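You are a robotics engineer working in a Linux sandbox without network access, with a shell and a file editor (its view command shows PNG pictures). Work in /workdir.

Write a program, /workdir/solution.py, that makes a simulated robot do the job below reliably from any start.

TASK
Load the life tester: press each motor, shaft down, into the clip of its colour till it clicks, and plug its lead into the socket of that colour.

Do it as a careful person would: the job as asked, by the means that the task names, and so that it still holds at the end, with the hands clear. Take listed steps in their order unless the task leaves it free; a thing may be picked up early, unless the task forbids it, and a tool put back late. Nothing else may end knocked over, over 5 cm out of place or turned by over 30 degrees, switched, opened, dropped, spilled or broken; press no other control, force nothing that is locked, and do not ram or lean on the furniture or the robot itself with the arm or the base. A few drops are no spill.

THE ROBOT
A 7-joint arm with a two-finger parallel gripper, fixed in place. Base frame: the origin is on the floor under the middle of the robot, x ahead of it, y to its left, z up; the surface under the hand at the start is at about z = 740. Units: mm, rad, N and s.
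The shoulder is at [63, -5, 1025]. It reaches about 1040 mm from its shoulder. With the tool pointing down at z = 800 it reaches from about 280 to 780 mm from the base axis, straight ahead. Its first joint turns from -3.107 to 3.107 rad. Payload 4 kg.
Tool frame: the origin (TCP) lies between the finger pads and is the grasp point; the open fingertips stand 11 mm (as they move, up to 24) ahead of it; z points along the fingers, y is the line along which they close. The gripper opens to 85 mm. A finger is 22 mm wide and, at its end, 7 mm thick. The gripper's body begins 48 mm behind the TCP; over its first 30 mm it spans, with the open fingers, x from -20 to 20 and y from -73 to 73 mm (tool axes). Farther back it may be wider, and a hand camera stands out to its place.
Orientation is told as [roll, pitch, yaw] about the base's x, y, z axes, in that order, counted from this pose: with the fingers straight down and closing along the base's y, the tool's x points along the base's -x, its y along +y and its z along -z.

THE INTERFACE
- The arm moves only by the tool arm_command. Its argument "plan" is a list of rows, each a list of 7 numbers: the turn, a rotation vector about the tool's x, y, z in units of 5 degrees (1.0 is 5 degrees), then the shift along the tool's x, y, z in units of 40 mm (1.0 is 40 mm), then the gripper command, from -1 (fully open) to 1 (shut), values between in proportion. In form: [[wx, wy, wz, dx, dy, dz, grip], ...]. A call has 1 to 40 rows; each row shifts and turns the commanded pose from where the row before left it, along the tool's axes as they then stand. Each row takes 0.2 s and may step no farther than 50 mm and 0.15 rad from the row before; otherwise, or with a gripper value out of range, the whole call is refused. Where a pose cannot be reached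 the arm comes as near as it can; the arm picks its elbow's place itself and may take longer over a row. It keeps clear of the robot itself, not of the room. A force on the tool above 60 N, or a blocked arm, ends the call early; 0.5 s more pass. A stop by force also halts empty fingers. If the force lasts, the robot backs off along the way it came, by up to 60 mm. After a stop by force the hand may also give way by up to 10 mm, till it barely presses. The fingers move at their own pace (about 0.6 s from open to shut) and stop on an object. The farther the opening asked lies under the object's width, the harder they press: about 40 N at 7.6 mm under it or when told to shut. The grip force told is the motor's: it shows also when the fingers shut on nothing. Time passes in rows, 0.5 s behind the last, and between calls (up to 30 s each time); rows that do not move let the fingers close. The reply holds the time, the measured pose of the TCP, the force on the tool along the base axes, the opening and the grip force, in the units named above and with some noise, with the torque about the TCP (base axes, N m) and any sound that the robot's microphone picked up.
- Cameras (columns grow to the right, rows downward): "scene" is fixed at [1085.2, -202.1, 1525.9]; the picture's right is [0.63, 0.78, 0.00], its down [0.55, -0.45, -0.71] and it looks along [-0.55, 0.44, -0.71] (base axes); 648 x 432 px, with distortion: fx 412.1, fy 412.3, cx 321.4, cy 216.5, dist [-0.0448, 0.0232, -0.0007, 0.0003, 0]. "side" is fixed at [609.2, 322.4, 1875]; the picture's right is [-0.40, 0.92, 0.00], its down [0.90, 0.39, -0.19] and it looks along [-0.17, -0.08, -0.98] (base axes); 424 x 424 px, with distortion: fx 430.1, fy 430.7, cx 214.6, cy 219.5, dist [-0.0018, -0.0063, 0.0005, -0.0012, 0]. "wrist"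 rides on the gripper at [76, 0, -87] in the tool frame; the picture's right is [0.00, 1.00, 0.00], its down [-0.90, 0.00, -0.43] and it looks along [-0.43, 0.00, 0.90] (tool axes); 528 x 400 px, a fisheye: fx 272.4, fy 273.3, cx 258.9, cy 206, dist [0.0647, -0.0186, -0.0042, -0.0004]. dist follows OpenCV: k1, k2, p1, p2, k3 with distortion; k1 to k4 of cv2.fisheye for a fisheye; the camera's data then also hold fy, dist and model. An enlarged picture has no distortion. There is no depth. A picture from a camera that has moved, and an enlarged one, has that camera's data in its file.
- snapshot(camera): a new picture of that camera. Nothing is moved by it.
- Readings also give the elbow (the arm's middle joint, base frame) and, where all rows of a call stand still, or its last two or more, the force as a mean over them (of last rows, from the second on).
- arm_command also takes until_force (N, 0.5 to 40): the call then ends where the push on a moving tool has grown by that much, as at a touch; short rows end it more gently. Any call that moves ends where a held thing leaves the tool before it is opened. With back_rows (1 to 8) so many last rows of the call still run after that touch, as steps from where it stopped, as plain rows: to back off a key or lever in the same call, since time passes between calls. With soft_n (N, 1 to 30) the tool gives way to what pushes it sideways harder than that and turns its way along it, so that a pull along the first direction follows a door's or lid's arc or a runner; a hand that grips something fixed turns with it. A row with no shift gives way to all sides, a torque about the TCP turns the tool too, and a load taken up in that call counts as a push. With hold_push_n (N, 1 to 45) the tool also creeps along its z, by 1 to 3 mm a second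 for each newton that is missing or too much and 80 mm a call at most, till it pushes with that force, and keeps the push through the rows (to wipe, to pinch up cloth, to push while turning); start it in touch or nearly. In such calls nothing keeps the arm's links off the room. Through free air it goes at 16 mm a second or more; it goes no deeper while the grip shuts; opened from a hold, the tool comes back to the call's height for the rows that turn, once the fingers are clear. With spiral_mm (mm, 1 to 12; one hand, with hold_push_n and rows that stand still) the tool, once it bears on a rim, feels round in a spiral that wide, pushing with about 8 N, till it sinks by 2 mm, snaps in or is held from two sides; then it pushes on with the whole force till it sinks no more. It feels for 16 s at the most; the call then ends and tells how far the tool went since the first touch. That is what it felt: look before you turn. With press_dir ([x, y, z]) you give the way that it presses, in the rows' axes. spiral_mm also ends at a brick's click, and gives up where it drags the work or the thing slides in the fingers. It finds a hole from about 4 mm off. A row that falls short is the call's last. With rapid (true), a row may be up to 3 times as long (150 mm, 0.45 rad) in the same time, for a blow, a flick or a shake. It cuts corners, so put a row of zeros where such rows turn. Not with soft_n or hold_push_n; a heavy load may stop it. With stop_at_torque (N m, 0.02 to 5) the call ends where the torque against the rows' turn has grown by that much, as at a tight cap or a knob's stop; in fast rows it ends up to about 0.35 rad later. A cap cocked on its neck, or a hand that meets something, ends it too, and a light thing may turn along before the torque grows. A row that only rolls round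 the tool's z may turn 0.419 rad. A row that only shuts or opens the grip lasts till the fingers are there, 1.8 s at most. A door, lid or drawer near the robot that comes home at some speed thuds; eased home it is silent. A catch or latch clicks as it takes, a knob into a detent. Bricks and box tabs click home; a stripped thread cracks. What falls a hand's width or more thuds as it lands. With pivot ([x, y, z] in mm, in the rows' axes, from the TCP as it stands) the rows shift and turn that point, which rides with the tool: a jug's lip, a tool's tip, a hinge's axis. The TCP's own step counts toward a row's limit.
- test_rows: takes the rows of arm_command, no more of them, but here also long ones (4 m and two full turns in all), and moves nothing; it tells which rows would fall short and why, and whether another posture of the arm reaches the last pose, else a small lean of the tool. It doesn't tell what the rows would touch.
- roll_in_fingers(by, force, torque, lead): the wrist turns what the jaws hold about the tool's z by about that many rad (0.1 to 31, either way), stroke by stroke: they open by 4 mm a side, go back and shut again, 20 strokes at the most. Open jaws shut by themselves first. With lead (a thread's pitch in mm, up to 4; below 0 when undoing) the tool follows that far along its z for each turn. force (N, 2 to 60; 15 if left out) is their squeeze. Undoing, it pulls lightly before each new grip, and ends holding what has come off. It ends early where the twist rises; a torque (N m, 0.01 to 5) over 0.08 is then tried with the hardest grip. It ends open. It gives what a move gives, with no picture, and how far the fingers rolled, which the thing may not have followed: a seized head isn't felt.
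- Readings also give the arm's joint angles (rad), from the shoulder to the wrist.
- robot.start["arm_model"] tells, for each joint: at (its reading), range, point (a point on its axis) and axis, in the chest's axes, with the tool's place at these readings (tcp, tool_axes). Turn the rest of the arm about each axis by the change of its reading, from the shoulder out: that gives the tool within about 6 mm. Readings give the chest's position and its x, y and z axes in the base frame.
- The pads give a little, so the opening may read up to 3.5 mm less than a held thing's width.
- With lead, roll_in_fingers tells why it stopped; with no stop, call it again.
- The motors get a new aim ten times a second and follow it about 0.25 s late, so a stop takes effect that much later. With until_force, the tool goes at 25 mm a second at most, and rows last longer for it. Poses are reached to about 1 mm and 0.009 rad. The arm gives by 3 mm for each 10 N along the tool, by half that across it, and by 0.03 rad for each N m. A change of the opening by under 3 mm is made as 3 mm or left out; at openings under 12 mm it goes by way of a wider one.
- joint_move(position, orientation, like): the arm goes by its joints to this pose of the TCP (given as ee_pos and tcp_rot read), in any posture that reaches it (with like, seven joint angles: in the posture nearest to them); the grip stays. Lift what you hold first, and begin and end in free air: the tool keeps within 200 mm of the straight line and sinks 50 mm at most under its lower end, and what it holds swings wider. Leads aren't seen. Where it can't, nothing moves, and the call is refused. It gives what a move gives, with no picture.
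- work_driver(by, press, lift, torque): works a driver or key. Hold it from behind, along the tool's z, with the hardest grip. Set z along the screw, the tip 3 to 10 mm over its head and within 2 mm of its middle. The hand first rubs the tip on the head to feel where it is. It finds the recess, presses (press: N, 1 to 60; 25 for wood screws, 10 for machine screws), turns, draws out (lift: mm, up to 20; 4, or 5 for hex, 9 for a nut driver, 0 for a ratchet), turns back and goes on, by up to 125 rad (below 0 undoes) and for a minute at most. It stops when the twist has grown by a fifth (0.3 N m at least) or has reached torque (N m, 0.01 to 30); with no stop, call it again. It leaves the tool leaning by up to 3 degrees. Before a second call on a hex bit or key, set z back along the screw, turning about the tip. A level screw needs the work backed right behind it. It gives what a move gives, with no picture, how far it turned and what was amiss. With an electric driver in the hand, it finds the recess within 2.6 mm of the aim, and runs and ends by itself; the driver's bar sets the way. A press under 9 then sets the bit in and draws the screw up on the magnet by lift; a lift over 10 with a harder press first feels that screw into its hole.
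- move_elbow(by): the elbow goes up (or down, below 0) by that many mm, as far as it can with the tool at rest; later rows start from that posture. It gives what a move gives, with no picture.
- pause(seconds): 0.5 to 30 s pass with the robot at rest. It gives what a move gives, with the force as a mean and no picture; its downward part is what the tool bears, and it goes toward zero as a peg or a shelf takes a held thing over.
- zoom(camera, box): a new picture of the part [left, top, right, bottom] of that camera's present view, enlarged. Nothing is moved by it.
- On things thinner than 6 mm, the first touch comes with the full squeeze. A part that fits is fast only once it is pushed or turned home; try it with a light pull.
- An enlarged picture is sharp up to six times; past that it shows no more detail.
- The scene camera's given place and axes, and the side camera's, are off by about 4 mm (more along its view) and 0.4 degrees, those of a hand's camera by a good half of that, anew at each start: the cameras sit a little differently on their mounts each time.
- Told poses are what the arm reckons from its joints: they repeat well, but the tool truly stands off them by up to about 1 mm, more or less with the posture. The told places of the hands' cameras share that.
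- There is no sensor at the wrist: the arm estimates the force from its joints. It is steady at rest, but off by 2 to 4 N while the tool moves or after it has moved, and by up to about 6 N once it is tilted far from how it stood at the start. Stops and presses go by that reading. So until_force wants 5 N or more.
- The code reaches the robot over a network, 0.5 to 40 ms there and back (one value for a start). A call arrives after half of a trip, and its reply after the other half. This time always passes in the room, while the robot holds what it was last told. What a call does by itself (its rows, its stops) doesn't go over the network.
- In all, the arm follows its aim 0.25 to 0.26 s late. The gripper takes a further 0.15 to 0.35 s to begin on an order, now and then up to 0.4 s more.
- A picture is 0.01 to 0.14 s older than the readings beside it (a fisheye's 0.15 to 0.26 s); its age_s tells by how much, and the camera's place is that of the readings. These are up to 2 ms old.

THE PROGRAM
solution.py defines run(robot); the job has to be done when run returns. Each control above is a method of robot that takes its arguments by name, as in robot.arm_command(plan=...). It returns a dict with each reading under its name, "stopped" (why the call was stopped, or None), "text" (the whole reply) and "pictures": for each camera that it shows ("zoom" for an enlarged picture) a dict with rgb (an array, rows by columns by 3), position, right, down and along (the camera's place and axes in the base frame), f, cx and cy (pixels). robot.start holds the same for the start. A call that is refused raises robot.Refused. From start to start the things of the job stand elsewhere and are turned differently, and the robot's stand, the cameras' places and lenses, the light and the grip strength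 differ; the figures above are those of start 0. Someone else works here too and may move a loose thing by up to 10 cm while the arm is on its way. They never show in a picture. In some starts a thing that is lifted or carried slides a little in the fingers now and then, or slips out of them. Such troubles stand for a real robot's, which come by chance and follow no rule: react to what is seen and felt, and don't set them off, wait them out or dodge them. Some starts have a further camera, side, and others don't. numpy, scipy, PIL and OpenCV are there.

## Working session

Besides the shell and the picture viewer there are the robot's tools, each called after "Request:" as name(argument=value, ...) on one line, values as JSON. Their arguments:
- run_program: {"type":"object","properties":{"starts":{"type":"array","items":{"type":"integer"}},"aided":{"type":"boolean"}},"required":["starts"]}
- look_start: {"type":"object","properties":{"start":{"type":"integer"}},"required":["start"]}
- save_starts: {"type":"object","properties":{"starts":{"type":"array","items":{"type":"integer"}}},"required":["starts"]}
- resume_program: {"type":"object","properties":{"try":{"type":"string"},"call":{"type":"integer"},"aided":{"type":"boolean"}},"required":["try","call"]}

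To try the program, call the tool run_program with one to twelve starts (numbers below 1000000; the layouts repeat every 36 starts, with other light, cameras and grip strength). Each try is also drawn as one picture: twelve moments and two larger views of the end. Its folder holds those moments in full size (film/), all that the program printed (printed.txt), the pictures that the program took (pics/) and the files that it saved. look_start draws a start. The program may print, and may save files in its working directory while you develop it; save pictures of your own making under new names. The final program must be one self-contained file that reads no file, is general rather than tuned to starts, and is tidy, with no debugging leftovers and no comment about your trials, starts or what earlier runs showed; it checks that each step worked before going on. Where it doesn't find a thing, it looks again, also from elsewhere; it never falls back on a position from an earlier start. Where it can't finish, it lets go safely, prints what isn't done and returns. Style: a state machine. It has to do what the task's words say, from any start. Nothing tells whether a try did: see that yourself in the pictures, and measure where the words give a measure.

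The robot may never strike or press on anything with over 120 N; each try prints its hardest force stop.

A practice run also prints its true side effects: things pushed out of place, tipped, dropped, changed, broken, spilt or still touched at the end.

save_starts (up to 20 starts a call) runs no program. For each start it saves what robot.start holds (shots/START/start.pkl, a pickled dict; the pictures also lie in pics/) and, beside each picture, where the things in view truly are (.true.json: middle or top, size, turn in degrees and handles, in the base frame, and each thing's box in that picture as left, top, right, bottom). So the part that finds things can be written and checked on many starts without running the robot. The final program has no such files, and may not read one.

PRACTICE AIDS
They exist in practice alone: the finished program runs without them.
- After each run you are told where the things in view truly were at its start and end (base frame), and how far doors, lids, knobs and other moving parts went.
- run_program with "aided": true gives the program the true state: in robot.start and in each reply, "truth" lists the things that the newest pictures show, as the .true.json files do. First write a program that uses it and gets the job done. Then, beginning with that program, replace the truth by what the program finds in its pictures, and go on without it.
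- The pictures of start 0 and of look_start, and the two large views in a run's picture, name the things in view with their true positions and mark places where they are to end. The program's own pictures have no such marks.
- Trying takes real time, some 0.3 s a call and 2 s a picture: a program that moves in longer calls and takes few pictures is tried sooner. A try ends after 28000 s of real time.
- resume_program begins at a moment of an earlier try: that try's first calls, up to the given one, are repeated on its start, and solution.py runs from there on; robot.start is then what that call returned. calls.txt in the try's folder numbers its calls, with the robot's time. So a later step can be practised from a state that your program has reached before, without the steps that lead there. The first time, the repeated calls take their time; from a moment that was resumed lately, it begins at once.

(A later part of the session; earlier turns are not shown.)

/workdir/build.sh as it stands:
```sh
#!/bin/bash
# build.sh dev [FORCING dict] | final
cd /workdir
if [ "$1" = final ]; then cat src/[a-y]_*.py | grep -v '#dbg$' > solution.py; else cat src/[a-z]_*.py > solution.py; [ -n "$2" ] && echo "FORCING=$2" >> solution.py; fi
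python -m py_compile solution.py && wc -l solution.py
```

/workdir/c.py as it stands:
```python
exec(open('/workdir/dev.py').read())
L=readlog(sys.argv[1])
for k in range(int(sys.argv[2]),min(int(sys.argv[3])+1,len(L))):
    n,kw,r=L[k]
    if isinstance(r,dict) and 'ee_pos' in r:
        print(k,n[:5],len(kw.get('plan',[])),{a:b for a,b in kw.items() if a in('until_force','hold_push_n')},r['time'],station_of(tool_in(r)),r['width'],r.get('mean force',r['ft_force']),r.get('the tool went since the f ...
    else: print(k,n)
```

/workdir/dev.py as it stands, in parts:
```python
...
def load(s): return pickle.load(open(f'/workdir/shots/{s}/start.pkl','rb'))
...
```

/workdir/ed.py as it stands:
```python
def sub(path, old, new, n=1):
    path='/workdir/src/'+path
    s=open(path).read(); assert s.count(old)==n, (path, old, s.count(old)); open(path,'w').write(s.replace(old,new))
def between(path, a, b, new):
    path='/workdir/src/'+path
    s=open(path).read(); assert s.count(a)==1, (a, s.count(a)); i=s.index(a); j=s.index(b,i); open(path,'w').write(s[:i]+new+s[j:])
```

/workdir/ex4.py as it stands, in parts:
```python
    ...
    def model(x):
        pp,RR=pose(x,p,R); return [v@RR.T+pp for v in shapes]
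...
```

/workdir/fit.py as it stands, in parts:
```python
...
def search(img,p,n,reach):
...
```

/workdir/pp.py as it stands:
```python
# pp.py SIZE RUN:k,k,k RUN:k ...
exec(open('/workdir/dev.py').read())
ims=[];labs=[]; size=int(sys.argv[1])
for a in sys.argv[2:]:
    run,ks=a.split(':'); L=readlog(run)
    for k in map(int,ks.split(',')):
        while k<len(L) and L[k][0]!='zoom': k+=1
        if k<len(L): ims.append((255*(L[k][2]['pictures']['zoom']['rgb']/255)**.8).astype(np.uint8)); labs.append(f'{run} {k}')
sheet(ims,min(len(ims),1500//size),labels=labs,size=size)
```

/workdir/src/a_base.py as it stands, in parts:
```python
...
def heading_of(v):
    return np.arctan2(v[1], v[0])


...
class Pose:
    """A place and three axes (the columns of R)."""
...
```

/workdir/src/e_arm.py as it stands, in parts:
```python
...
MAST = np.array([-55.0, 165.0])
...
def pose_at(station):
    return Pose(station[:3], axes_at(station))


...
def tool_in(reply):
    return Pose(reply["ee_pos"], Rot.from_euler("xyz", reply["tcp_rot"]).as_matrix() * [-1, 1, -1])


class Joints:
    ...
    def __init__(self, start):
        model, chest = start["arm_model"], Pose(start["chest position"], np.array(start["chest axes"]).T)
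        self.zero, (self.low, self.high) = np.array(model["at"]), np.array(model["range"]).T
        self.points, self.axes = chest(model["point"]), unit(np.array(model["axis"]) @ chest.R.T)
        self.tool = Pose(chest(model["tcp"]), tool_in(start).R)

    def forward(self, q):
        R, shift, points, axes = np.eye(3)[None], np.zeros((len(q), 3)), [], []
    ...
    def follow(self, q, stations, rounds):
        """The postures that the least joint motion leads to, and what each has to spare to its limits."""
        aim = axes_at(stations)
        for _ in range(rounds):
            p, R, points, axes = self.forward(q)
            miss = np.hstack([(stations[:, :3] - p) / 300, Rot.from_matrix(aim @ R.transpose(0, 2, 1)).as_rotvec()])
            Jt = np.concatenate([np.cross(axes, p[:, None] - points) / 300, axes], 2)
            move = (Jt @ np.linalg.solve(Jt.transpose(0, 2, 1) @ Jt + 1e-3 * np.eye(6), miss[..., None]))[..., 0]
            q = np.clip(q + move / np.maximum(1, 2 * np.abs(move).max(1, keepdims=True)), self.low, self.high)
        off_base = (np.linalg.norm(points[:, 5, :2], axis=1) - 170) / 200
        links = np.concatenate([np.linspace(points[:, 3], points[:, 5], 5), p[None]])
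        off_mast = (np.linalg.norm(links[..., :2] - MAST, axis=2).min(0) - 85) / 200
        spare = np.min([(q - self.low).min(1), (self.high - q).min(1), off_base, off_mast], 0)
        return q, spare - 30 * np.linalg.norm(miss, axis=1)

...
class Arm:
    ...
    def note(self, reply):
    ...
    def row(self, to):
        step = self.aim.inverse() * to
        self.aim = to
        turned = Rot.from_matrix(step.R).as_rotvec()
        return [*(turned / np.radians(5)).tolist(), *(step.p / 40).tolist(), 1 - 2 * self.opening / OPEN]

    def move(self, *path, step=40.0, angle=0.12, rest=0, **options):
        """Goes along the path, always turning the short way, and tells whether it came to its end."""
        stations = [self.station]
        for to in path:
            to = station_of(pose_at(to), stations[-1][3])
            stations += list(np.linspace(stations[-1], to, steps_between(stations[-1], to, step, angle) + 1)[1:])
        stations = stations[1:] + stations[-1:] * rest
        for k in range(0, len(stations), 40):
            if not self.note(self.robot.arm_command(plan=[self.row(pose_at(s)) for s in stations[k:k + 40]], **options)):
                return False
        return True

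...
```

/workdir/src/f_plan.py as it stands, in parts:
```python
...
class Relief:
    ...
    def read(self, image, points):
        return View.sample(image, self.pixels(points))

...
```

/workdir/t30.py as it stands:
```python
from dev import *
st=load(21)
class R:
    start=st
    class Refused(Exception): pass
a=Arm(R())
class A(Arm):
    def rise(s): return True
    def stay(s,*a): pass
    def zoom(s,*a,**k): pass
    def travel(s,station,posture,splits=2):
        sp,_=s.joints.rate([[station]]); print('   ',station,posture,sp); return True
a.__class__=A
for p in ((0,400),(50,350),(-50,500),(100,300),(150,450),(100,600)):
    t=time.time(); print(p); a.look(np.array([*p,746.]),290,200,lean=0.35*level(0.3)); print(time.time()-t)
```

```bash
cd /workdir && cat > tmp/e.py <<'E'
exec(open('ed.py').read())
sub('e_arm.py','''        links = np.concatenate([np.linspace(points[:, 3], points[:, 5], 5), p[None]])
''','''        links = np.concatenate([np.linspace(points[:, k], points[:, k + 2], 5) for k in (1, 3)] + [p[None]])
''')
sub('e_arm.py','''        self.tool = Pose(chest(model["tcp"]), tool_in(start).R)
''','''        self.tool = Pose(chest(model["tcp"]), tool_in(start).R)
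        self.high[0] = heading_of(MAST - self.points[0, :2])
''')
E
python tmp/e.py; python t30.py; python pp.py 400 038_start21:173,176,187,190,202,205; python c.py 038_start21 179 183 | cut -c1-250; python c.py 038_start21 193 198 | cut -c1-250
```

```text
(0, 400)
    [-23.28 417.61 938.82   3.87   0.14  -0.07] [ 1.29  0.62 -0.89  1.63  0.58  1.29  1.54] [0.39]
0.09410381317138672
(50, 350)
    [-41.79 373.21 930.    -0.87   0.31   0.37] [ 1.56  0.72 -0.92  1.64  0.76  1.56  2.67] [0.21]
0.06543469429016113
(-50, 500)
    [-60.89 464.76 937.5    2.87  -0.18  -0.04] [ 1.35  0.58 -0.87  1.68  0.69  1.07  0.41] [0.36]
0.05801200866699219
(100, 300)
    [ 15.43 328.3  930.    -1.05   0.33   0.31] [ 1.36  0.61 -0.98  1.85  0.72  1.44  2.54] [0.29]
0.05856442451477051
(150, 450)
    [129.06 395.88 932.18   2.45  -0.28   0.06] [ 0.71  0.35 -0.97  2.07  0.68  0.73  0.36] [0.46]
0.0594944953918457
(100, 600)
    [ 34.11 529.47 930.     1.41  -0.3    0.39] [ 1.45  0.58 -0.63  1.72  0.99  0.99 -1.09] [0.29]
0.06378793716430664
179 arm_c 1 {} 404.5 [212.6  486.9  768.3    1.62   0.     0.54] 24.4 [-2.3, -0.44, 0.3]   
180 arm_c 7 {'until_force': 10} 406.6 [212.   486.3  810.7    1.62  -0.     0.55] 0.0 [-2.9, 0.9, 0.7]   stopped in row 2: the held thing left the tool; th
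181 arm_c 1 {'until_force': 8} 407.4 [212.1  486.5  810.7    1.62  -0.     0.55] 0.0 [-2.79, 0.9, 0.79]   
182 arm_c 1 {} 408.5 [212.1  486.5  810.6    1.62  -0.     0.55] 31.9 [-2.76, 0.88, 0.78]   
183 arm_c 3 {} 409.6 [212.6  468.1  840.     1.62  -0.     0.55] 31.9 [-0.5, 1.1, -0.1]   
193 arm_c 1 {} 427.6 [219.2  487.4  771.1    1.47   0.     0.04] 24.4 [-0.97, 1.23, -0.83]   
194 arm_c 7 {'until_force': 10} 428.5 [220.2  487.8  783.1    1.48   0.     0.03] 24.4 [-2.1, 1.6, -0.2]   stopped in row 1: the held thing left the tool; th
195 arm_c 3 {'until_force': 15} 431.3 [220.4  488.2  839.9    1.49  -0.    -0.01] 24.4 [-1.8, -1.1, 0.6]   
196 arm_c 7 {'until_force': 8} 434.6 [220.7  488.3  771.5    1.49  -0.    -0.01] 24.9 [-2.5, -1.0, 3.1]   
197 arm_c 1 {} 435.8 [220.4  488.2  769.3    1.49  -0.    -0.01] 37.5 [-1.92, 0.26, 1.39]   
198 arm_c 3 {} 436.9 [220.7  488.5  804.8    1.49  -0.    -0.01] 37.5 [-0.3, 0.9, -2.5]   
```

View /workdir/tmp/a.png

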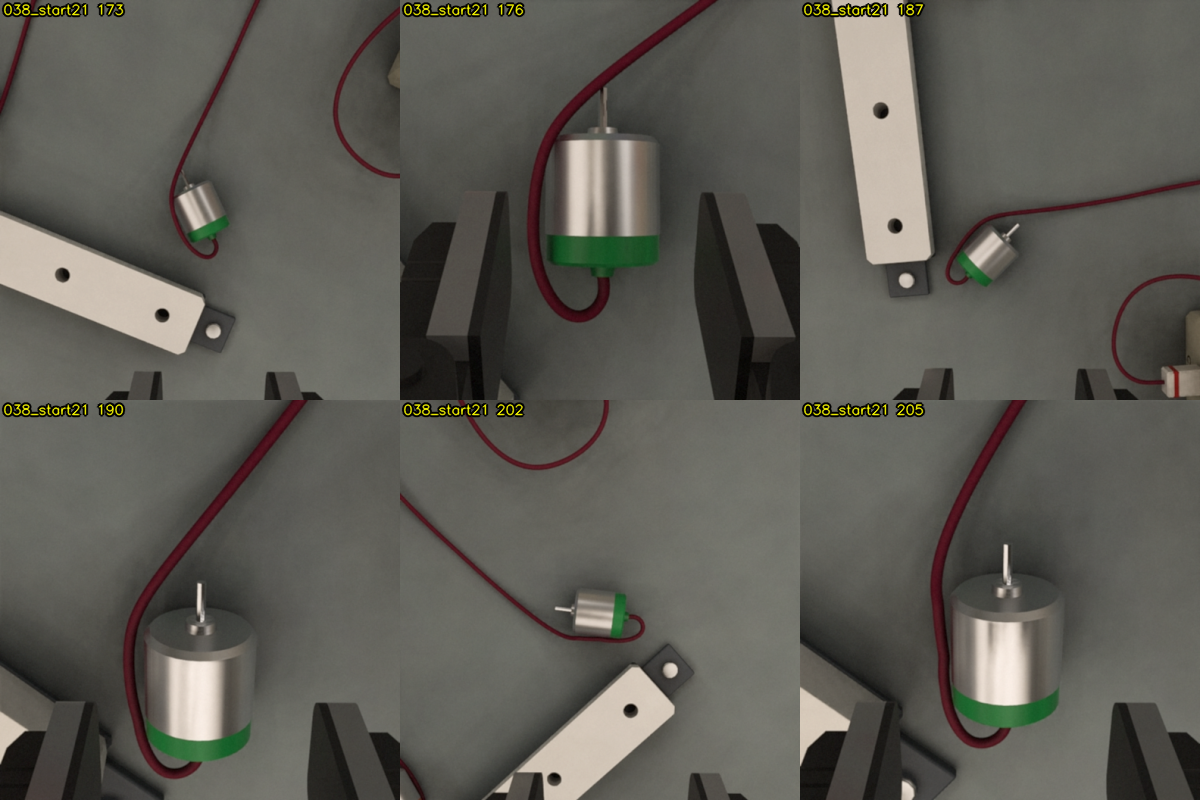

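```bash
cd /workdir && cat > t31.py <<'E'
import pickle,glob,numpy as np,re
from collections import Counter
C=Counter()
for d in sorted(glob.glob('runs/03[5-8]_start*')):
    L=pickle.load(open(d+'/log.pkl','rb')); T=open(d+'/log.txt').read().split('\n')
    st={}
    for t in T:
        m=re.match(r'\[(\d+)\] > (\w+)',t)
        if m: st[int(m[1])]=m[2]
        if 'SETBACK' in t: C[' '.join(t.split()[3:-1]) or t.split()[3]]+=1
    for k,(n,kw,r) in enumerate(L):
        if isinstance(r,dict) and 'left the tool' in r.get('text',''):
            s=st[max(j for j in st if j<k)]
            print(d[5:],k,s,L[k-1][2].get('width') if isinstance(L[k-1][2],dict) else '',r['width'],round(r['ee_pos'][2]))
print(C)
E
python t31.py
```

```text
035_start10 341 turn_motor 24.0 24.0 844
035_start10 589 press_motor 9.7 12.8 856
035_start10 668 press_motor 8.4 12.8 856
035_start10 757 press_motor 7.3 12.3 858
035_start10 801 press_motor 9.7 12.3 856
035_start10 848 press_motor 9.7 12.3 854
035_start11 143 stand_motor 22.8 0.0 831
035_start11 533 turn_motor 24.8 24.4 844
035_start11 563 turn_motor 36.0 24.4 844
035_start11 579 press_motor 11.6 12.0 856
035_start11 757 press_motor 8.0 12.5 854
035_start11 788 press_motor 8.0 12.7 856
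035_start11 813 press_motor 9.2 13.2 855
035_start11 859 press_motor 17.2 8.8 852
035_start3 567 press_motor 10.4 12.7 854
035_start3 596 press_motor 11.2 11.2 854
035_start3 622 press_motor 26.0 9.2 853
035_start4 138 plan_motor 38.5 24.5 766
035_start4 346 plan_motor 38.0 24.0 769
035_start4 514 press_motor 8.5 12.8 854
035_start6 54 plan_motor 23.9 23.9 770
035_start6 455 carry_plug 15.2 0.0 790
035_start8 817 press_motor 8.8 12.5 854
035_start8 840 press_motor 9.9 13.1 854
036_start12 145 plan_motor 24.4 0.0 824
036_start12 333 plan_motor 24.4 0.0 1059
036_start9 679 press_motor 10.5 13.3 854
037_start13 245 plan_motor 24.5 24.1 902
037_start13 264 lay_motor 24.5 24.5 1027
037_start13 298 turn_motor 35.3 24.1 843
037_start14 274 press_motor 10.4 13.6 857
037_start17 666 press_motor 11.7 12.8 854
037_start17 1096 plan_motor 24.0 0.0 989
037_start20 419 plan_motor 24.3 0.0 796
037_start52 257 carry_plug 14.8 0.0 797
038_start17 287 plan_motor 24.4 0.0 853
038_start17 768 turn_motor 24.4 24.4 845
038_start21 81 carry_plug 14.8 0.0 796
038_start21 180 plan_motor 24.4 0.0 811
038_start21 194 plan_motor 24.4 24.4 783
038_start21 209 plan_motor 24.1 24.1 782
038_start22 439 turn_motor 24.4 23.9 844
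038_start22 448 press_motor 1.7 12.8 856
038_start23 363 press_motor 8.0 12.8 857
038_start23 388 press_motor 8.0 12.8 855
038_start24 141 plan_motor 24.0 0.0 800
038_start24 271 plan_motor 24.7 0.0 804
038_start25 397 plan_motor 24.4 0.0 809
Counter({'dropped': 42, 'missed': 33, 'moved again': 18, "can't reach the clip": 13, 'plug out': 8, 'not': 7, 'no way to take the plug': 5, 'no motor in the clip': 4, 'plug not found': 3, 'no click': 1, 'no way to take it': 1})
```

```bash
cd /workdir && python c.py 038_start22 437 449 | cut -c1-260; python - <<'E'
import pickle
L=pickle.load(open('/workdir/runs/038_start22/log.pkl','rb'))
print(repr(L[439][2]['stopped'])); print(L[439][2]['text'][:700])
E
```

```text
437 arm_c 2 {'until_force': 8} 1036.7 [ 599.2  -106.4   842.4     0.53    0.01    0.  ] 35.7 [-1.5, -0.1, 0.6]   
438 arm_c 1 {} 1037.8 [ 599.5  -106.6   843.1     0.53    0.      0.  ] 24.4 [-0.92, 0.04, 0.47]   
439 arm_c 10 {} 1038.8 [ 599.8  -106.8   843.7     0.18   -0.      0.  ] 23.9 [1.6, -0.3, 1.6]   stopped in row 4: the held thing left the tool; th
440 arm_c 1 {} 1039.9 [ 599.7  -106.8   843.6     0.18   -0.      0.  ] 35.9 [1.94, 0.89, -0.11]   
441 arm_c 4 {} 1041.3 [ 599.2  -106.2   843.5     0.53   -0.      0.  ] 35.9 [0.1, 1.5, -1.2]   
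442 arm_c 1 {} 1042.4 [ 599.1  -106.1   843.2     0.53    0.     -0.  ] 24.8 [0.62, 0.88, -1.39]   
443 arm_c 10 {} 1044.9 [ 599.4  -106.3   843.4    -0.52   -0.     -0.  ] 24.8 [0.4, 1.2, -0.1]   
444 arm_c 1 {} 1046.0 [ 599.5  -106.3   843.4    -0.52   -0.     -0.  ] 36.3 [0.33, 1.06, -0.25]   
445 arm_c 2 {} 1047.0 [ 599.5  -106.3   859.5    -0.52    0.     -0.  ] 36.3 [1.7, 1.5, -1.0]   
446 arm_c 1 {} 1048.1 [ 599.1  -106.6   859.6    -0.52    0.     -0.  ] 12.4 [0.58, 1.51, -1.11]   
447 arm_c 15 {'until_force': 34} 1051.6 [ 599.6  -106.4   854.     -0.52   -0.     -0.  ] 1.7 [-0.1, 3.1, 1.2]  ['heard: snap'] stopped in row 15: the force on the tool changed b
448 arm_c 1 {} 1052.3 [ 598.9  -106.4   856.4    -0.52    0.     -0.  ] 12.8 [0.9, 0.1, -1.8]   stopped in row 1: the held thing left the tool; th
449 arm_c 1 {} 1053.4 [ 598.9  -106.4   856.4    -0.52    0.     -0.  ] 35.7 [0.77, 0.16, -1.92]   
'stopped in row 4: the held thing left the tool; the commanded pose is now the measured one'
time: 1038.8
ee_pos: [599.8, -106.8, 843.7]
tcp_rot: [0.003, 0.002, -2.963]
ft_force: [1.6, -0.3, 1.6]
moment: [-0.36, 0.1, 0.17]
width: 23.9
grip_force: 35.6
joint angles: [-0.152, 0.757, 0.079, 1.412, -0.063, 0.97, 0.422]
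elbow: [345.2, -49.2, 1329.9]
joints allow a turn about the tool's z of: [4.189, -3.316]
chest position: [-0.2, -0.1, 1024.8]
chest axes: [[1.0, 0.0, 0.0], [0.0, 1.0, 0.0], [0.0, 0.0, 1.0]]
stopped in row 4: the held thing left the tool; the commanded pose is now the measured one
```

```bash
cd /workdir && cat > tmp/e.py <<'E'
exec(open('ed.py').read())
sub('e_arm.py','''        """Goes along the path, always turning the short way, and tells whether it came to its end."""
''','''        """Goes along the path, always turning the short way, and tells whether it came to its end.

        It goes on where it was stopped only because a pinched lead slid out of fingers that still hold.
        """
''')
sub('e_arm.py','''            if not self.note(self.robot.arm_command(plan=[self.row(pose_at(s)) for s in stations[k:k + 40]], **options)):
                return False
''','''            reply = self.robot.arm_command(plan=[self.row(pose_at(s)) for s in stations[k:k + 40]], **options)
            if not self.note(reply):
                slid = re.search(r"row (\\d+): the held thing left", reply["stopped"] or "")
                left = slid and self.width > 8 and stations[k + int(slid[1]) - 1:]
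                return bool(left) and self.move(*left, step=step, angle=angle, **options)
''')
E
python tmp/e.py; for r in 23 24; do grep -v REFUSED runs/038_start$r/log.txt | grep -n "SETBACK\|LEAD" | cut -c1-120; done;  grep -v REFUSED runs/038_start17/log.txt | grep "SETBACK\|LEAD\|> [a-z_]*motor\|> .*plug" | sed 's/^\[\([0-9]*\)\] /\1/' | tr '\n' ' ' | sed 's/> //g; s/_motor/M/g; s/_plug/P/g'
```

```text
108:[171] SETBACK orange dropped 26.8
165:[244] LEAD UNDER
169:[249] SETBACK blue dropped 37.6
209:[310] SETBACK blue missed 26.8
219:[321] SETBACK blue missed 26.8
265:[402] SETBACK green missed 45.6
270:[406] LEAD ACROSS
299:[453] LEAD UNDER
303:[458] SETBACK green dropped 38.4
448:[641] LEAD ACROSS
456:[670] SETBACK red no way to take it 26.8
461:[673] LEAD ACROSS
83:[130] SETBACK black missed 26.9
95:[144] SETBACK black dropped 38.9
123:[192] SETBACK black moved again 26.9
187:[274] SETBACK black dropped 37.9
199:[292] SETBACK black moved again 38.4
24findM 27planM 27LEAD ACROSS 27findP 42hoistM 52layM 56findM 63searchM 87SETBACK black not found 87findP 93hoistM 103layM 107SETBACK black moved again 26.8 107findM 117planM 117LEAD ACROSS 117findP 137hoistM 141SETBACK blue missed 26.8 141findM 145planM 155carryM 158standM 164turnM 173SETBACK black no motor in the clip 35.6 173findM 177planM 177findP 238hoistM 248layM 252findM 262planM 272layM 276SETBACK orange moved again 38.5 276findM 280planM 290SETBACK orange dropped 38.1 290findM 297planM 297findP 308hoistM 318layM 322SETBACK orange moved again 26.8 322findM 336searchM 351findM 357searchM 369findM 375searchM 387SETBACK blue not found 387findP 413hoistM 423layM 427findM 437planM 447carryM 450standM 456turnM 470pressM 475findP 479planP 487carryP 490insertP 495plugged 497findM 501planM 511carryM 514standM 520SETBACK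 black dropped 38.5 520findM 524planM 534carryM 537standM 543turnM 557pressM 566findP 570planP 576carryP 579insertP 584plugged 586findM 590planM 600carryM 603standM 609turnM 623pressM 632findP 636planP 642carryP 645insertP 650plugged 652findM 656planM 666carryM 669standM 676turnM 690pressM 695findP 699planP 705carryP 708insertP 713plugged 715findM 719planM 729layM 733findM 737planM 747carryM 750standM 756turnM 770pressM 779findP 783planP 789carryP 792insertP 797plugged 799findM 803planM 813carryM 816standM 822turnM 836pressM 841findP 845planP 851carryP 854insertP 861plugged 
```

```bash
cd /workdir && ./build.sh dev
```

```text
1960 solution.py
```

Request:
run_program(starts=[27,28,29,30,31,32,33,34,35], aided=true)

```text
start 27: the program ran to its end; ended at 1976 s after 896 calls; force stops 0; side effects: none; picture: runs/039_start27/film.png
truly, at the start (base frame, mm): motor lead middle [483.0, -26.0, 745.0]; red test motor middle [503.0, 66.0, 752.0], turned 51.0 degrees; red-banded plug middle [453.0, -53.0, 746.0], turned -105.0 degrees; motor lead middle [642.0, -577.0, 748.0]; yellow test motor middle [693.0, -593.0, 752.0], turned -14.0 degrees; yellow-banded plug middle [688.0, -503.0, 746.0], turned -78.0 degrees; motor lead middle [518.0, 21.0, 751.0]; green test motor middle [463.0, 27.0, 752.0], turned 23.0 degrees; green-banded plug middle [636.0, 18.0, 746.0], turned -85.0 degrees; motor lead middle [702.0, -708.0, 748.0]; blue test motor middle [729.0, -685.0, 752.0], turned 110.0 degrees; blue-banded plug middle [660.0, -678.0, 746.0], turned -74.0 degrees; motor lead middle [681.0, -61.0, 745.0]; orange test motor middle [719.0, -69.0, 752.0], turned 130.0 degrees; orange-banded plug middle [702.0, 4.0, 746.0], turned -83.0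 degrees; motor lead middle [673.0, -467.0, 762.0]
truly, at the end (base frame, mm): motor lead middle [551.0, -112.0, 811.0]; red test motor middle [600.0, -95.0, 810.0], turned -37.0 degrees; red-banded plug middle [553.0, -95.0, 767.0], turned -90.0 degrees; motor lead middle [542.0, -181.0, 807.0]; yellow test motor middle [600.0, -157.0, 810.0], turned -39.0 degrees; yellow-banded plug middle [553.0, -157.0, 767.0], turned -90.0 degrees; motor lead middle [561.0, -189.0, 809.0]; green test motor middle [600.0, -219.0, 810.0], turned 84.0 degrees; green-banded plug middle [553.0, -219.0, 767.0], turned 90.0 degrees; motor lead middle [702.0, -708.0, 748.0]; blue test motor middle [729.0, -685.0, 752.0], turned 110.0 degrees; blue-banded plug middle [660.0, -678.0, 746.0], turned -74.0 degrees; motor lead middle [561.0, -353.0, 817.0]; orange test motor middle [600.0, -343.0, 810.0], turned 48.0 degrees; orange-banded plug middle [553.0, -343.0, 767.0], turned -90.0 degrees; motor lead middle [552.0, -392.0, 824.0]
Not done: the blue motor is not home in its clip.
Not done: the blue lead is not plugged in.
calls 897 setbacks ['black missed 26.7', 'black missed 26.7', 'black plug not found 26.7', 'orange missed 21.1', 'orange plug not found 21.1', 'orange missed 26.7', 'blue no way to take it 36.4', 'blue no way to take it 36.4', 'blue no way to take it 36.4', 'orange moved again 26.7', 'orange dropped 26.7', 'blue no way to take it 26.7']

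start 28: the program ran to its end; ended at 1136 s after 484 calls; force stops 0; side effects: none; picture: runs/039_start28/film.png
truly, at the start (base frame, mm): motor lead middle [363.0, -50.0, 744.0]; red test motor middle [271.0, -102.0, 752.0], turned 35.0 degrees; red-banded plug middle [456.0, 28.0, 746.0], turned -86.0 degrees; motor lead middle [701.0, -465.0, 755.0]; yellow test motor middle [743.0, -451.0, 752.0], turned 63.0 degrees; yellow-banded plug middle [662.0, -425.0, 746.0], turned -83.0 degrees; motor lead middle [370.0, -37.0, 757.0]; green test motor middle [411.0, -51.0, 752.0], turned -29.0 degrees; green-banded plug middle [439.0, -29.0, 746.0], turned -102.0 degrees; motor lead middle [468.0, -609.0, 744.0]; blue test motor middle [414.0, -618.0, 752.0], turned -17.0 degrees; blue-banded plug middle [587.0, -609.0, 746.0], turned -107.0 degrees; motor lead middle [583.0, 130.0, 745.0]; orange test motor middle [641.0, 148.0, 752.0], turned 160.0 degrees; orange-banded plug middle [614.0, 79.0, 746.0], turned -129.0 degrees; motor lead middle [545.0, -463.0, 745.0]
truly, at the end (base frame, mm): motor lead middle [484.0, -83.0, 808.0]; red test motor middle [550.0, -95.0, 810.0], turned -19.0 degrees; red-banded plug middle [503.0, -95.0, 767.0], turned -90.0 degrees; motor lead middle [508.0, -130.0, 796.0]; yellow test motor middle [550.0, -157.0, 810.0], turned -94.0 degrees; yellow-banded plug middle [503.0, -157.0, 767.0], turned 90.0 degrees; motor lead middle [490.0, -232.0, 825.0]; green test motor middle [550.0, -219.0, 810.0], turned -9.0 degrees; green-banded plug middle [503.0, -219.0, 767.0], turned -90.0 degrees; motor lead middle [499.0, -299.0, 792.0]; blue test motor middle [550.0, -281.0, 810.0], turned 10.0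 degrees; blue-banded plug middle [503.0, -281.0, 767.0], turned 90.0 degrees; motor lead middle [505.0, -359.0, 798.0]; orange test motor middle [550.0, -343.0, 810.0], turned 13.0 degrees; orange-banded plug middle [503.0, -343.0, 767.0], turned -90.0 degrees; motor lead middle [507.0, -415.0, 794.0]
calls 485 setbacks []

start 29: the program ran to its end; ended at 1075 s after 456 calls; force stops 0; side effects: none; picture: runs/039_start29/film.png
truly, at the start (base frame, mm): motor lead middle [558.0, 97.0, 747.0]; red test motor middle [472.0, 126.0, 752.0], turned -91.0 degrees; red-banded plug middle [636.0, 129.0, 746.0], turned -92.0 degrees; motor lead middle [448.0, -238.0, 745.0]; yellow test motor middle [425.0, -111.0, 752.0], turned 165.0 degrees; yellow-banded plug middle [509.0, -338.0, 746.0], turned -101.0 degrees; motor lead middle [514.0, 67.0, 749.0]; green test motor middle [458.0, 62.0, 752.0], turned -56.0 degrees; green-banded plug middle [636.0, 68.0, 746.0], turned -79.0 degrees; motor lead middle [517.0, -538.0, 745.0]; blue test motor middle [457.0, -556.0, 752.0], turned 69.0 degrees; blue-banded plug middle [637.0, -558.0, 746.0], turned -117.0 degrees; motor lead middle [282.0, 16.0, 711.0]; orange test motor middle [366.0, 27.0, 752.0], turned 148.0 degrees; orange-banded plug middle [256.0, 21.0, 606.0], turned -163.0 degrees; motor lead middle [689.0, -459.0, 749.0]
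truly, at the end (base frame, mm): motor lead middle [561.0, -37.0, 792.0]; red test motor middle [600.0, -45.0, 810.0], turned 6.0 degrees; red-banded plug middle [552.0, -45.0, 768.0], turned -91.0 degrees; motor lead middle [558.0, -85.0, 790.0]; yellow test motor middle [600.0, -107.0, 810.0], turned 16.0 degrees; yellow-banded plug middle [553.0, -107.0, 767.0], turned -90.0 degrees; motor lead middle [552.0, -182.0, 793.0]; green test motor middle [600.0, -169.0, 810.0], turned 54.0 degrees; green-banded plug middle [553.0, -169.0, 767.0], turned 90.0 degrees; motor lead middle [544.0, -249.0, 817.0]; blue test motor middle [600.0, -231.0, 810.0], turned 25.0 degrees; blue-banded plug middle [553.0, -231.0, 767.0], turned -90.0 degrees; motor lead middle [557.0, -300.0, 801.0]; orange test motor middle [600.0, -293.0, 810.0], turned -51.0 degrees; motor lead middle [562.0, -365.0, 806.0]; black test motor middle [600.0, -355.0, 810.0], turned -8.0 degrees
calls 457 setbacks []

start 30: the program ran to its end; ended at 1464 s after 643 calls; force stops 0; side effects: none; picture: runs/039_start30/film.png
truly, at the start (base frame, mm): motor lead middle [346.0, 524.0, 744.0]; red test motor middle [311.0, 483.0, 752.0], turned 8.0 degrees; red-banded plug middle [430.0, 612.0, 746.0], turned -47.0 degrees; motor lead middle [781.0, 53.0, 760.0]; yellow test motor middle [837.0, 58.0, 752.0], turned 10.0 degrees; yellow-banded plug middle [762.0, 124.0, 746.0], turned -15.0 degrees; motor lead middle [491.0, 425.0, 745.0]; green test motor middle [553.0, 320.0, 752.0], turned -106.0 degrees; green-banded plug middle [491.0, 543.0, 746.0], turned -38.0 degrees; motor lead middle [855.0, 43.0, 750.0]; blue test motor middle [801.0, 8.0, 752.0], turned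 -22.0 degrees; blue-banded plug middle [918.0, 124.0, 746.0], turned -41.0 degrees; motor lead middle [399.0, 419.0, 748.0]; orange test motor middle [433.0, 425.0, 752.0], turned 87.0 degrees; orange-banded plug middle [349.0, 482.0, 746.0], turned -51.0 degrees; motor lead middle [803.0, 89.0, 752.0]
truly, at the end (base frame, mm): motor lead middle [478.0, 453.0, 784.0]; red test motor middle [527.0, 463.0, 810.0], turned 58.0 degrees; red-banded plug middle [494.0, 430.0, 767.0], turned 135.0 degrees; motor lead middle [521.0, 409.0, 793.0]; yellow test motor middle [571.0, 419.0, 810.0], turned 52.0 degrees; yellow-banded plug middle [538.0, 386.0, 767.0], turned -45.0 degrees; motor lead middle [590.0, 318.0, 802.0]; green test motor middle [615.0, 375.0, 810.0], turned 48.0 degrees; green-banded plug middle [582.0, 342.0, 767.0], turned -45.0 degrees; motor lead middle [639.0, 302.0, 800.0]; blue test motor middle [658.0, 331.0, 810.0], turned -19.0 degrees; blue-banded plug middle [626.0, 298.0, 767.0], turned -45.0 degrees; motor lead middle [660.0, 271.0, 794.0]; orange test motor middle [702.0, 288.0, 810.0], turned -5.0 degrees; orange-banded plug middle [669.0, 254.0, 767.0], turned 135.0 degrees; motor lead middle [719.0, 218.0, 808.0]
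calls 644 setbacks ['yellow dropped 38.4', 'yellow dropped 38.4', 'yellow dropped 38.4', 'yellow plug not found 26.9', 'yellow dropped 38.4']

start 31: the program ran to its end; ended at 1476 s after 648 calls; force stops 0; side effects: none; picture: runs/039_start31/film.png
truly, at the start (base frame, mm): motor lead middle [489.0, 115.0, 753.0]; red test motor middle [420.0, 135.0, 752.0], turned 115.0 degrees; red-banded plug middle [587.0, 129.0, 746.0], turned -90.0 degrees; motor lead middle [467.0, -436.0, 743.0]; yellow test motor middle [414.0, -433.0, 752.0], turned 16.0 degrees; yellow-banded plug middle [586.0, -441.0, 746.0], turned -92.0 degrees; motor lead middle [423.0, 24.0, 747.0]; green test motor middle [434.0, 57.0, 753.0], turned 30.0 degrees; green-banded plug middle [417.0, -40.0, 746.0], turned -112.0 degrees; motor lead middle [489.0, -548.0, 751.0]; blue test motor middle [422.0, -561.0, 752.0], turned -74.0 degrees; blue-banded plug middle [587.0, -559.0, 746.0], turned -112.0 degrees; motor lead middle [442.0, 189.0, 743.0]; orange test motor middle [458.0, 184.0, 754.0], turned 107.0 degrees; orange-banded plug middle [481.0, 141.0, 746.0], turned -67.0 degrees; motor lead middle [506.0, -408.0, 744.0]
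truly, at the end (base frame, mm): motor lead middle [514.0, -50.0, 802.0]; red test motor middle [550.0, -45.0, 810.0], turned 2.0 degrees; red-banded plug middle [503.0, -45.0, 767.0], turned -90.0 degrees; motor lead middle [509.0, -138.0, 798.0]; yellow test motor middle [550.0, -107.0, 810.0], turned 11.0 degrees; yellow-banded plug middle [503.0, -107.0, 767.0], turned 90.0 degrees; motor lead middle [510.0, -165.0, 791.0]; green test motor middle [550.0, -169.0, 810.0], turned -46.0 degrees; green-banded plug middle [503.0, -169.0, 768.0], turned -92.0 degrees; motor lead middle [510.0, -243.0, 817.0]; blue test motor middle [550.0, -231.0, 810.0], turned 44.0 degrees; blue-banded plug middle [503.0, -231.0, 767.0], turned -90.0 degrees; motor lead middle [494.0, -296.0, 827.0]; orange test motor middle [550.0, -293.0, 810.0], turned 35.0 degrees; orange-banded plug middle [503.0, -293.0, 767.0], turned -90.0 degrees; motor lead middle [511.0, -389.0, 788.0]
calls 649 setbacks ['black moved again 38.4', 'orange plug not found 26.9', 'orange dropped 26.9', 'green missed 27.2']

start 32: the program ran to its end; ended at 2173 s after 971 calls; force stops 0; side effects: none; picture: runs/039_start32/film.png
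truly, at the start (base frame, mm): motor lead middle [483.0, 486.0, 747.0]; red test motor middle [417.0, 487.0, 752.0], turned -4.0 degrees; red-banded plug middle [587.0, 479.0, 746.0], turned -94.0 degrees; motor lead middle [357.0, 35.0, 743.0]; yellow test motor middle [362.0, 122.0, 752.0], turned 47.0 degrees; yellow-banded plug middle [391.0, -78.0, 746.0], turned -112.0 degrees; motor lead middle [530.0, 359.0, 753.0]; green test motor middle [445.0, 320.0, 752.0], turned -146.0 degrees; green-banded plug middle [624.0, 434.0, 746.0], turned -64.0 degrees; motor lead middle [502.0, -23.0, 748.0]; blue test motor middle [574.0, -80.0, 752.0], turned -54.0 degrees; blue-banded plug middle [434.0, 76.0, 747.0], turned 101.0 degrees; motor lead middle [464.0, 537.0, 744.0]; orange test motor middle [468.0, 563.0, 752.0], turned -117.0 degrees; orange-banded plug middle [473.0, 442.0, 746.0], turned -127.0 degrees; motor lead middle [660.0, -150.0, 745.0]
truly, at the end (base frame, mm): motor lead middle [492.0, 316.0, 797.0]; red test motor middle [550.0, 305.0, 810.0], turned -37.0 degrees; red-banded plug middle [394.0, 304.0, 749.0], turned 2.0 degrees; motor lead middle [493.0, 252.0, 781.0]; yellow test motor middle [550.0, 243.0, 810.0], turned 12.0 degrees; yellow-banded plug middle [503.0, 243.0, 767.0], turned 90.0 degrees; motor lead middle [496.0, 198.0, 783.0]; green test motor middle [550.0, 181.0, 810.0], turned 132.0 degrees; green-banded plug middle [503.0, 181.0, 767.0], turned 90.0 degrees; motor lead middle [504.0, 145.0, 798.0]; blue test motor middle [550.0, 119.0, 810.0], turned -34.0 degrees; blue-banded plug middle [503.0, 119.0, 767.0], turned -90.0 degrees; motor lead middle [507.0, 87.0, 810.0]; orange test motor middle [550.0, 57.0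, 810.0], turned -32.0 degrees; orange-banded plug middle [503.0, 57.0, 767.0], turned 90.0 degrees; motor lead middle [504.0, -20.0, 799.0]
Not done: the red lead is not plugged in.
calls 972 setbacks ['red missed 26.9', 'red missed 26.9', 'red missed 26.9', 'red missed 26.9', 'red moved again 26.9', 'red missed 26.9', 'blue dropped 26.9', 'red missed 26.9', 'red moved again 26.9', 'red missed 26.9', 'red missed 26.9', 'red moved again 26.9']

start 33: the program ran to its end; ended at 1215 s after 543 calls; force stops 0; side effects: none; picture: runs/039_start33/film.png
truly, at the start (base frame, mm): motor lead middle [761.0, -42.0, 745.0]; red test motor middle [703.0, -16.0, 752.0], turned 11.0 degrees; red-banded plug middle [827.0, -145.0, 746.0], turned -162.0 degrees; motor lead middle [251.0, -452.0, 746.0]; yellow test motor middle [182.0, -553.0, 752.0], turned -172.0 degrees; yellow-banded plug middle [345.0, -394.0, 746.0], turned -124.0 degrees; motor lead middle [694.0, -117.0, 743.0]; green test motor middle [657.0, -74.0, 753.0], turned -40.0 degrees; green-banded plug middle [780.0, -192.0, 746.0], turned -104.0 degrees; motor lead middle [433.0, -661.0, 752.0]; blue test motor middle [440.0, -694.0, 752.0], turned 7.0 degrees; blue-banded plug middle [471.0, -612.0, 746.0], turned -142.0 degrees; motor lead middle [795.0, -7.0, 745.0]; orange test motor middle [746.0, 26.0, 752.0], turned 5.0 degrees; orange-banded plug middle [866.0, -105.0, 746.0], turned -129.0 degrees; motor lead middle [307.0, -500.0, 748.0]
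truly, at the end (base frame, mm): motor lead middle [674.0, -197.0, 800.0]; red test motor middle [675.0, -244.0, 810.0], turned -112.0 degrees; red-banded plug middle [643.0, -211.0, 767.0], turned 45.0 degrees; motor lead middle [587.0, -274.0, 790.0]; yellow test motor middle [632.0, -288.0, 810.0], turned -59.0 degrees; yellow-banded plug middle [599.0, -255.0, 767.0], turned -135.0 degrees; motor lead middle [572.0, -276.0, 803.0]; green test motor middle [588.0, -331.0, 810.0], turned -79.0 degrees; green-banded plug middle [553.0, -298.0, 767.0], turned 50.0 degrees; motor lead middle [526.0, -334.0, 792.0]; blue test motor middle [544.0, -375.0, 810.0], turned -137.0 degrees; blue-banded plug middle [511.0, -342.0, 767.0], turned 45.0 degrees; motor lead middle [456.0, -391.0, 818.0]; orange test motor middle [500.0, -419.0, 810.0], turned -29.0 degrees; orange-banded plug middle [467.0, -386.0, 767.0], turned -135.0 degrees; motor lead middle [427.0, -440.0, 802.0]
calls 544 setbacks ['green moved again 45.2']

start 34: the program ran to its end; ended at 1672 s after 723 calls; force stops 0; side effects: none; picture: runs/039_start34/film.png
truly, at the start (base frame, mm): motor lead middle [757.0, 131.0, 751.0]; red test motor middle [777.0, 135.0, 752.0], turned -18.0 degrees; red-banded plug middle [752.0, 146.0, 746.0], turned -96.0 degrees; motor lead middle [572.0, -437.0, 743.0]; yellow test motor middle [517.0, -448.0, 752.0], turned 12.0 degrees; yellow-banded plug middle [687.0, -439.0, 746.0], turned -113.0 degrees; motor lead middle [569.0, 88.0, 745.0]; green test motor middle [510.0, 76.0, 752.0], turned 41.0 degrees; green-banded plug middle [687.0, 69.0, 746.0], turned -93.0 degrees; motor lead middle [603.0, -560.0, 759.0]; blue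 test motor middle [627.0, -590.0, 752.0], turned -114.0 degrees; blue-banded plug middle [672.0, -552.0, 746.0], turned -98.0 degrees; motor lead middle [589.0, -14.0, 745.0]; orange test motor middle [573.0, -131.0, 752.0], turned -155.0 degrees; orange-banded plug middle [679.0, 53.0, 746.0], turned -91.0 degrees; motor lead middle [595.0, -431.0, 747.0]
truly, at the end (base frame, mm): motor lead middle [591.0, -66.0, 825.0]; red test motor middle [650.0, -45.0, 810.0], turned -36.0 degrees; red-banded plug middle [603.0, -45.0, 767.0], turned 90.0 degrees; motor lead middle [603.0, -123.0, 793.0]; yellow test motor middle [650.0, -107.0, 810.0], turned -9.0 degrees; yellow-banded plug middle [603.0, -107.0, 767.0], turned 90.0 degrees; motor lead middle [603.0, -179.0, 807.0]; green test motor middle [650.0, -169.0, 810.0], turned 19.0 degrees; green-banded plug middle [603.0, -169.0, 767.0], turned -90.0 degrees; motor lead middle [609.0, -231.0, 822.0]; blue test motor middle [650.0, -231.0, 810.0], turned 28.0 degrees; blue-banded plug middle [603.0, -231.0, 767.0], turned 90.0 degrees; motor lead middle [599.0, -318.0, 789.0]; orange test motor middle [650.0, -293.0, 810.0], turned 34.0 degrees; orange-banded plug middle [603.0, -292.0, 766.0], turned -94.0 degrees; motor lead middle [610.0, -359.0, 802.0]
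calls 724 setbacks ['black dropped 38.0', 'orange dropped 26.8', 'blue plug not found 36.4', 'blue plug not found 36.4', 'blue plug not found 36.4', 'blue missed 26.8', 'blue missed 20.8', 'red missed 44.8', 'red moved again 38.4']

start 35: the program ran to its end; ended at 1688 s after 701 calls; force stops 0; side effects: none; picture: runs/039_start35/film.png
truly, at the start (base frame, mm): motor lead middle [518.0, 76.0, 743.0]; red test motor middle [461.0, 87.0, 752.0], turned 33.0 degrees; red-banded plug middle [637.0, 76.0, 746.0], turned -62.0 degrees; motor lead middle [520.0, -488.0, 744.0]; yellow test motor middle [465.0, -499.0, 752.0], turned -6.0 degrees; yellow-banded plug middle [637.0, -489.0, 746.0], turned -110.0 degrees; motor lead middle [592.0, -28.0, 759.0]; green test motor middle [673.0, 10.0, 752.0], turned 170.0 degrees; green-banded plug middle [571.0, -14.0, 746.0], turned -62.0 degrees; motor lead middle [502.0, -649.0, 750.0]; blue test motor middle [475.0, -704.0, 752.0], turned -130.0 degrees; blue-banded plug middle [602.0, -685.0, 746.0], turned -115.0 degrees; motor lead middle [588.0, 45.0, 746.0]; orange test motor middle [618.0, 28.0, 752.0], turned -137.0 degrees; orange-banded plug middle [600.0, 128.0, 746.0], turned -83.0 degrees; motor lead middle [525.0, -567.0, 751.0]
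truly, at the end (base frame, mm): motor lead middle [581.0, -68.0, 792.0]; red test motor middle [600.0, -95.0, 810.0], turned 121.0 degrees; red-banded plug middle [553.0, -95.0, 767.0], turned -90.0 degrees; motor lead middle [549.0, -176.0, 793.0]; yellow test motor middle [600.0, -157.0, 810.0], turned -9.0 degrees; yellow-banded plug middle [553.0, -157.0, 767.0], turned 90.0 degrees; motor lead middle [547.0, -199.0, 803.0]; green test motor middle [600.0, -219.0, 810.0], turned 8.0 degrees; green-banded plug middle [553.0, -219.0, 767.0], turned -90.0 degrees; motor lead middle [549.0, -285.0, 827.0]; blue test motor middle [600.0, -281.0, 810.0], turned -10.0 degrees; blue-banded plug middle [553.0, -281.0, 767.0], turned -90.0 degrees; motor lead middle [560.0, -348.0, 798.0]; orange test motor middle [600.0, -343.0, 810.0], turned 7.0 degrees; orange-banded plug middle [553.0, -343.0, 767.0], turned 90.0 degrees; motor lead middle [573.0, -434.0, 811.0]
calls 702 setbacks ['black not found', 'black moved again 38.1', 'black plug not found 36.4', 'red dropped 32.5', 'red dropped 31.8', 'red dropped 26.9']
```

```bash
cd /workdir; cat > seq.sh <<'E'
#!/bin/bash
# seq.sh RUN : compact state sequence
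grep -v REFUSED runs/$1/log.txt | grep "SETBACK\|LEAD\|> [a-z_]*motor\|> .*plug" | sed 's/^\[\([0-9]*\)\] /\1/' | tr '\n' ' ' | sed 's/> //g; s/_motor/M/g; s/_plug/P/g; s/SETBACK/!/g; s/ [0-9]*\.[0-9] / /g'; echo
E
chmod +x seq.sh; ./seq.sh 039_start27; ./seq.sh 039_start32; grep -c REFUSED runs/039_*/log.txt
```

```text
24findM 27planM 37carryM 40standM 46turnM 60pressM 69findP 73planP 80! black missed 80findP 84planP 91! black missed 91findP 95planP 101shiftP 106findP 137! black plug not found 137turnM 148pressM 162findM 166planM 176layM 180findM 184planM 194carryM 197standM 203turnM 217pressM 233findP 237planP 244! orange missed 244findP 272! orange plug not found 272findP 275planP 282! orange missed 282turnM 294pressM 307findM 311planM 311findP 314hoistM 314! blue no way to take it 314findM 317planM 317findP 323hoistM 323! blue no way to take it 323findM 326planM 326findP 332hoistM 332! blue no way to take it 332findM 335planM 335LEAD ACROSS 335findP 356hoistM 366layM 370findM 380planM 390carryM 393standM 399turnM 413pressM 418findP 422planP 430carryP 433insertP 442plugged 444findP 448planP 456carryP 459insertP 466plugged 468findP 481planP 487shiftP 492findP 496planP 502shiftP 507! orange moved again 507findP 511planP 519carryP 522insertP 527! orange dropped 527findP 531planP 537carryP 540insertP 547plugged 549findM 553planM 553findP 559hoistM 559! blue no way to take it 559findM 562planM 562findP 568hoistM 568! blue no way to take it 568findM 571planM 571findP 577hoistM 577! blue no way to take it 577findM 580planM 590layM 594findM 598planM 608carryM 611standM 617turnM 631pressM 636findP 640planP 646carryP 649insertP 654plugged 656findM 660planM 660findP 666hoistM 666! blue no way to take it 666findM 669planM 669findP 675hoistM 675! blue no way to take it 675findM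 678planM 678findP 684hoistM 684! blue no way to take it 684findM 687planM 697carryM 700standM 706turnM 720pressM 725findP 729planP 735carryP 738insertP 743plugged 745findM 749planM 749findP 755hoistM 755! blue no way to take it 755findM 758planM 758findP 764hoistM 764! blue no way to take it 764findM 767planM 767findP 773hoistM 773! blue no way to take it 773findM 776planM 776findP 782hoistM 782! blue no way to take it 782findM 785planM 785findP 791hoistM 791! blue no way to take it 791findM 794planM 794findP 800hoistM 800! blue no way to take it 800findM 803planM 803findP 809hoistM 809! blue no way to take it 809findM 812planM 812findP 818hoistM 818! blue no way to take it 818findM 821planM 821findP 827hoistM 827! blue no way to take it 827findM 830planM 830findP 836hoistM 836! blue no way to take it 836findM 839planM 839findP 845hoistM 845! blue no way to take it 845findM 848planM 848findP 854hoistM 854! blue no way to take it 854findM 857planM 857findP 863hoistM 863! blue no way to take it 863findM 866planM 866findP 872hoistM 872! blue no way to take it 872findM 875planM 875findP 881hoistM 881! blue no way to take it 
27findM 30planM 40carryM 43standM 49turnM 63pressM 68findP 72planP 78carryP 81insertP 86plugged 88findM 92planM 102layM 107findM 111planM 121layM 125findM 129planM 139carryM 142standM 148turnM 162pressM 167findP 171planP 178! red missed 178findP 182planP 189! red missed 189findP 193planP 199shiftP 204findP 208planP 215! red missed 215turnM 227pressM 246findM 250planM 260carryM 263standM 269turnM 283pressM 288findP 292planP 298carryP 301insertP 306plugged 308findP 312planP 319! red missed 319findP 323planP 329shiftP 334! red moved again 334findP 338planP 345! red missed 345turnM 357pressM 377findM 381planM 391carryM 394standM 400turnM 414pressM 419findP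 423planP 429carryP 434! blue dropped 434findP 438planP 444carryP 447insertP 452plugged 454findP 458planP 465! red missed 465findP 469planP 475shiftP 480! red moved again 480findP 484planP 491! red missed 491turnM 503pressM 522findM 526planM 536carryM 539standM 545turnM 559pressM 564findP 568planP 574carryP 577insertP 582plugged 584findP 588planP 595! red missed 595findP 599planP 605shiftP 610! red moved again 610findP 614planP 621! red missed 621turnM 633pressM 652findM 656planM 666carryM 669standM 675turnM 689pressM 694findP 698planP 706carryP 709insertP 716plugged 718findP 722planP 729! red missed 729findP 733planP 739shiftP 744! red moved again 744findP 748planP 755! red missed 755turnM 767pressM 781findP 785planP 792! red missed 792findP 796planP 802shiftP 807! red moved again 807findP 811planP 818! red missed 818turnM 830pressM 849findP 853planP 860! red missed 860findP 864planP 870shiftP 875! red moved again 875findP 879planP 886! red missed 886turnM 898pressM 918findP 922planP 929! red missed 929findP 933planP 939shiftP 944! red moved again 944findP 948planP 955! red missed 
runs/039_start27/log.txt:0
runs/039_start28/log.txt:0
runs/039_start29/log.txt:0
runs/039_start30/log.txt:0
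runs/039_start31/log.txt:55
runs/039_start32/log.txt:0
runs/039_start33/log.txt:0
runs/039_start34/log.txt:2
runs/039_start35/log.txt:0
```

```bash
cd /workdir && python pp.py 400 039_start27:311,314,553,559 039_start32:171,174,182,185,208,211,312,315; grep -v REFUSED runs/039_start32/log.txt | awk -F'[][]' '$2>=171 && $2<=216' | cut -c1-150
```

```text
[171] plug red (array([-145.9,   -2.8,  -63.8]), 0.51, 1.57) 0.96
[171] > plan_plug
[171] plan red 7 0.8 [27.  -5.   3.2  3.1  0.   0. ] turn 2.6 lean 0.0
[174] hover [-0.9  0.9 -0.1] 747.9 pitch 0.35 roll 1.57 0.97
[176] down [ 0.  -0.4 -0.2] [1.3 1.5 0.6]
[177] width 12.2
[177] > missed
[178] SETBACK red missed 26.9
[178] > choose
[178] > find_plug
[182] plug red (array([-145.8,   -3.6,  -63.4]), 0.51, 1.57) 0.96
[182] > plan_plug
[182] plan red 7 1.2 [27.  -5.   3.2  3.1  0.  -0.2] turn 2.6 lean 0.0
[185] hover [-0.1  0.1  0.2] 747.2 pitch 0.36 roll 1.57 0.97
[187] down [ 0.1  0.1 -0.8] [1.2 0.7 1.6]
[188] width 12.2
[188] > missed
[189] SETBACK red missed 26.9
[189] > choose
[189] > find_plug
[193] plug red (array([-145. ,   -2.9,  -63.6]), 0.51, 1.57) 0.96
[193] > plan_plug
[193] plan red 6 0.4 [27.   0.   3.   3.1  0.   0. ] turn -0.5 lean -3.14
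[196] hover [ 0.4  1.2 -0.5] 747.9 pitch 0.37 roll 1.57 0.97
[198] down [-0.1  0.   0.3] [2.2 1.1 3.2]
[199] width 12.2
[199] > shift_plug
[204] > moved_aside
[204] > choose
[204] > find_plug
[208] plug red (array([-160.7,   25.6,  -61.3]), 0.09, -1.56) 0.96
[208] > plan_plug
[208] plan red 7 1.7 [27.  -5.   3.2  3.1  0.  -0.4] turn 3.0 lean -0.0
[211] hover [ 1.3 -1.7 -0.7] 747.2 pitch 0.34 roll 1.57 0.97
[213] down [0.3 0.2 0.2] [1.3 1.4 1.4]
[214] width 12.2
[214] > missed
[215] SETBACK red missed 26.9
[215] > choose
[215] > turn_motor
```

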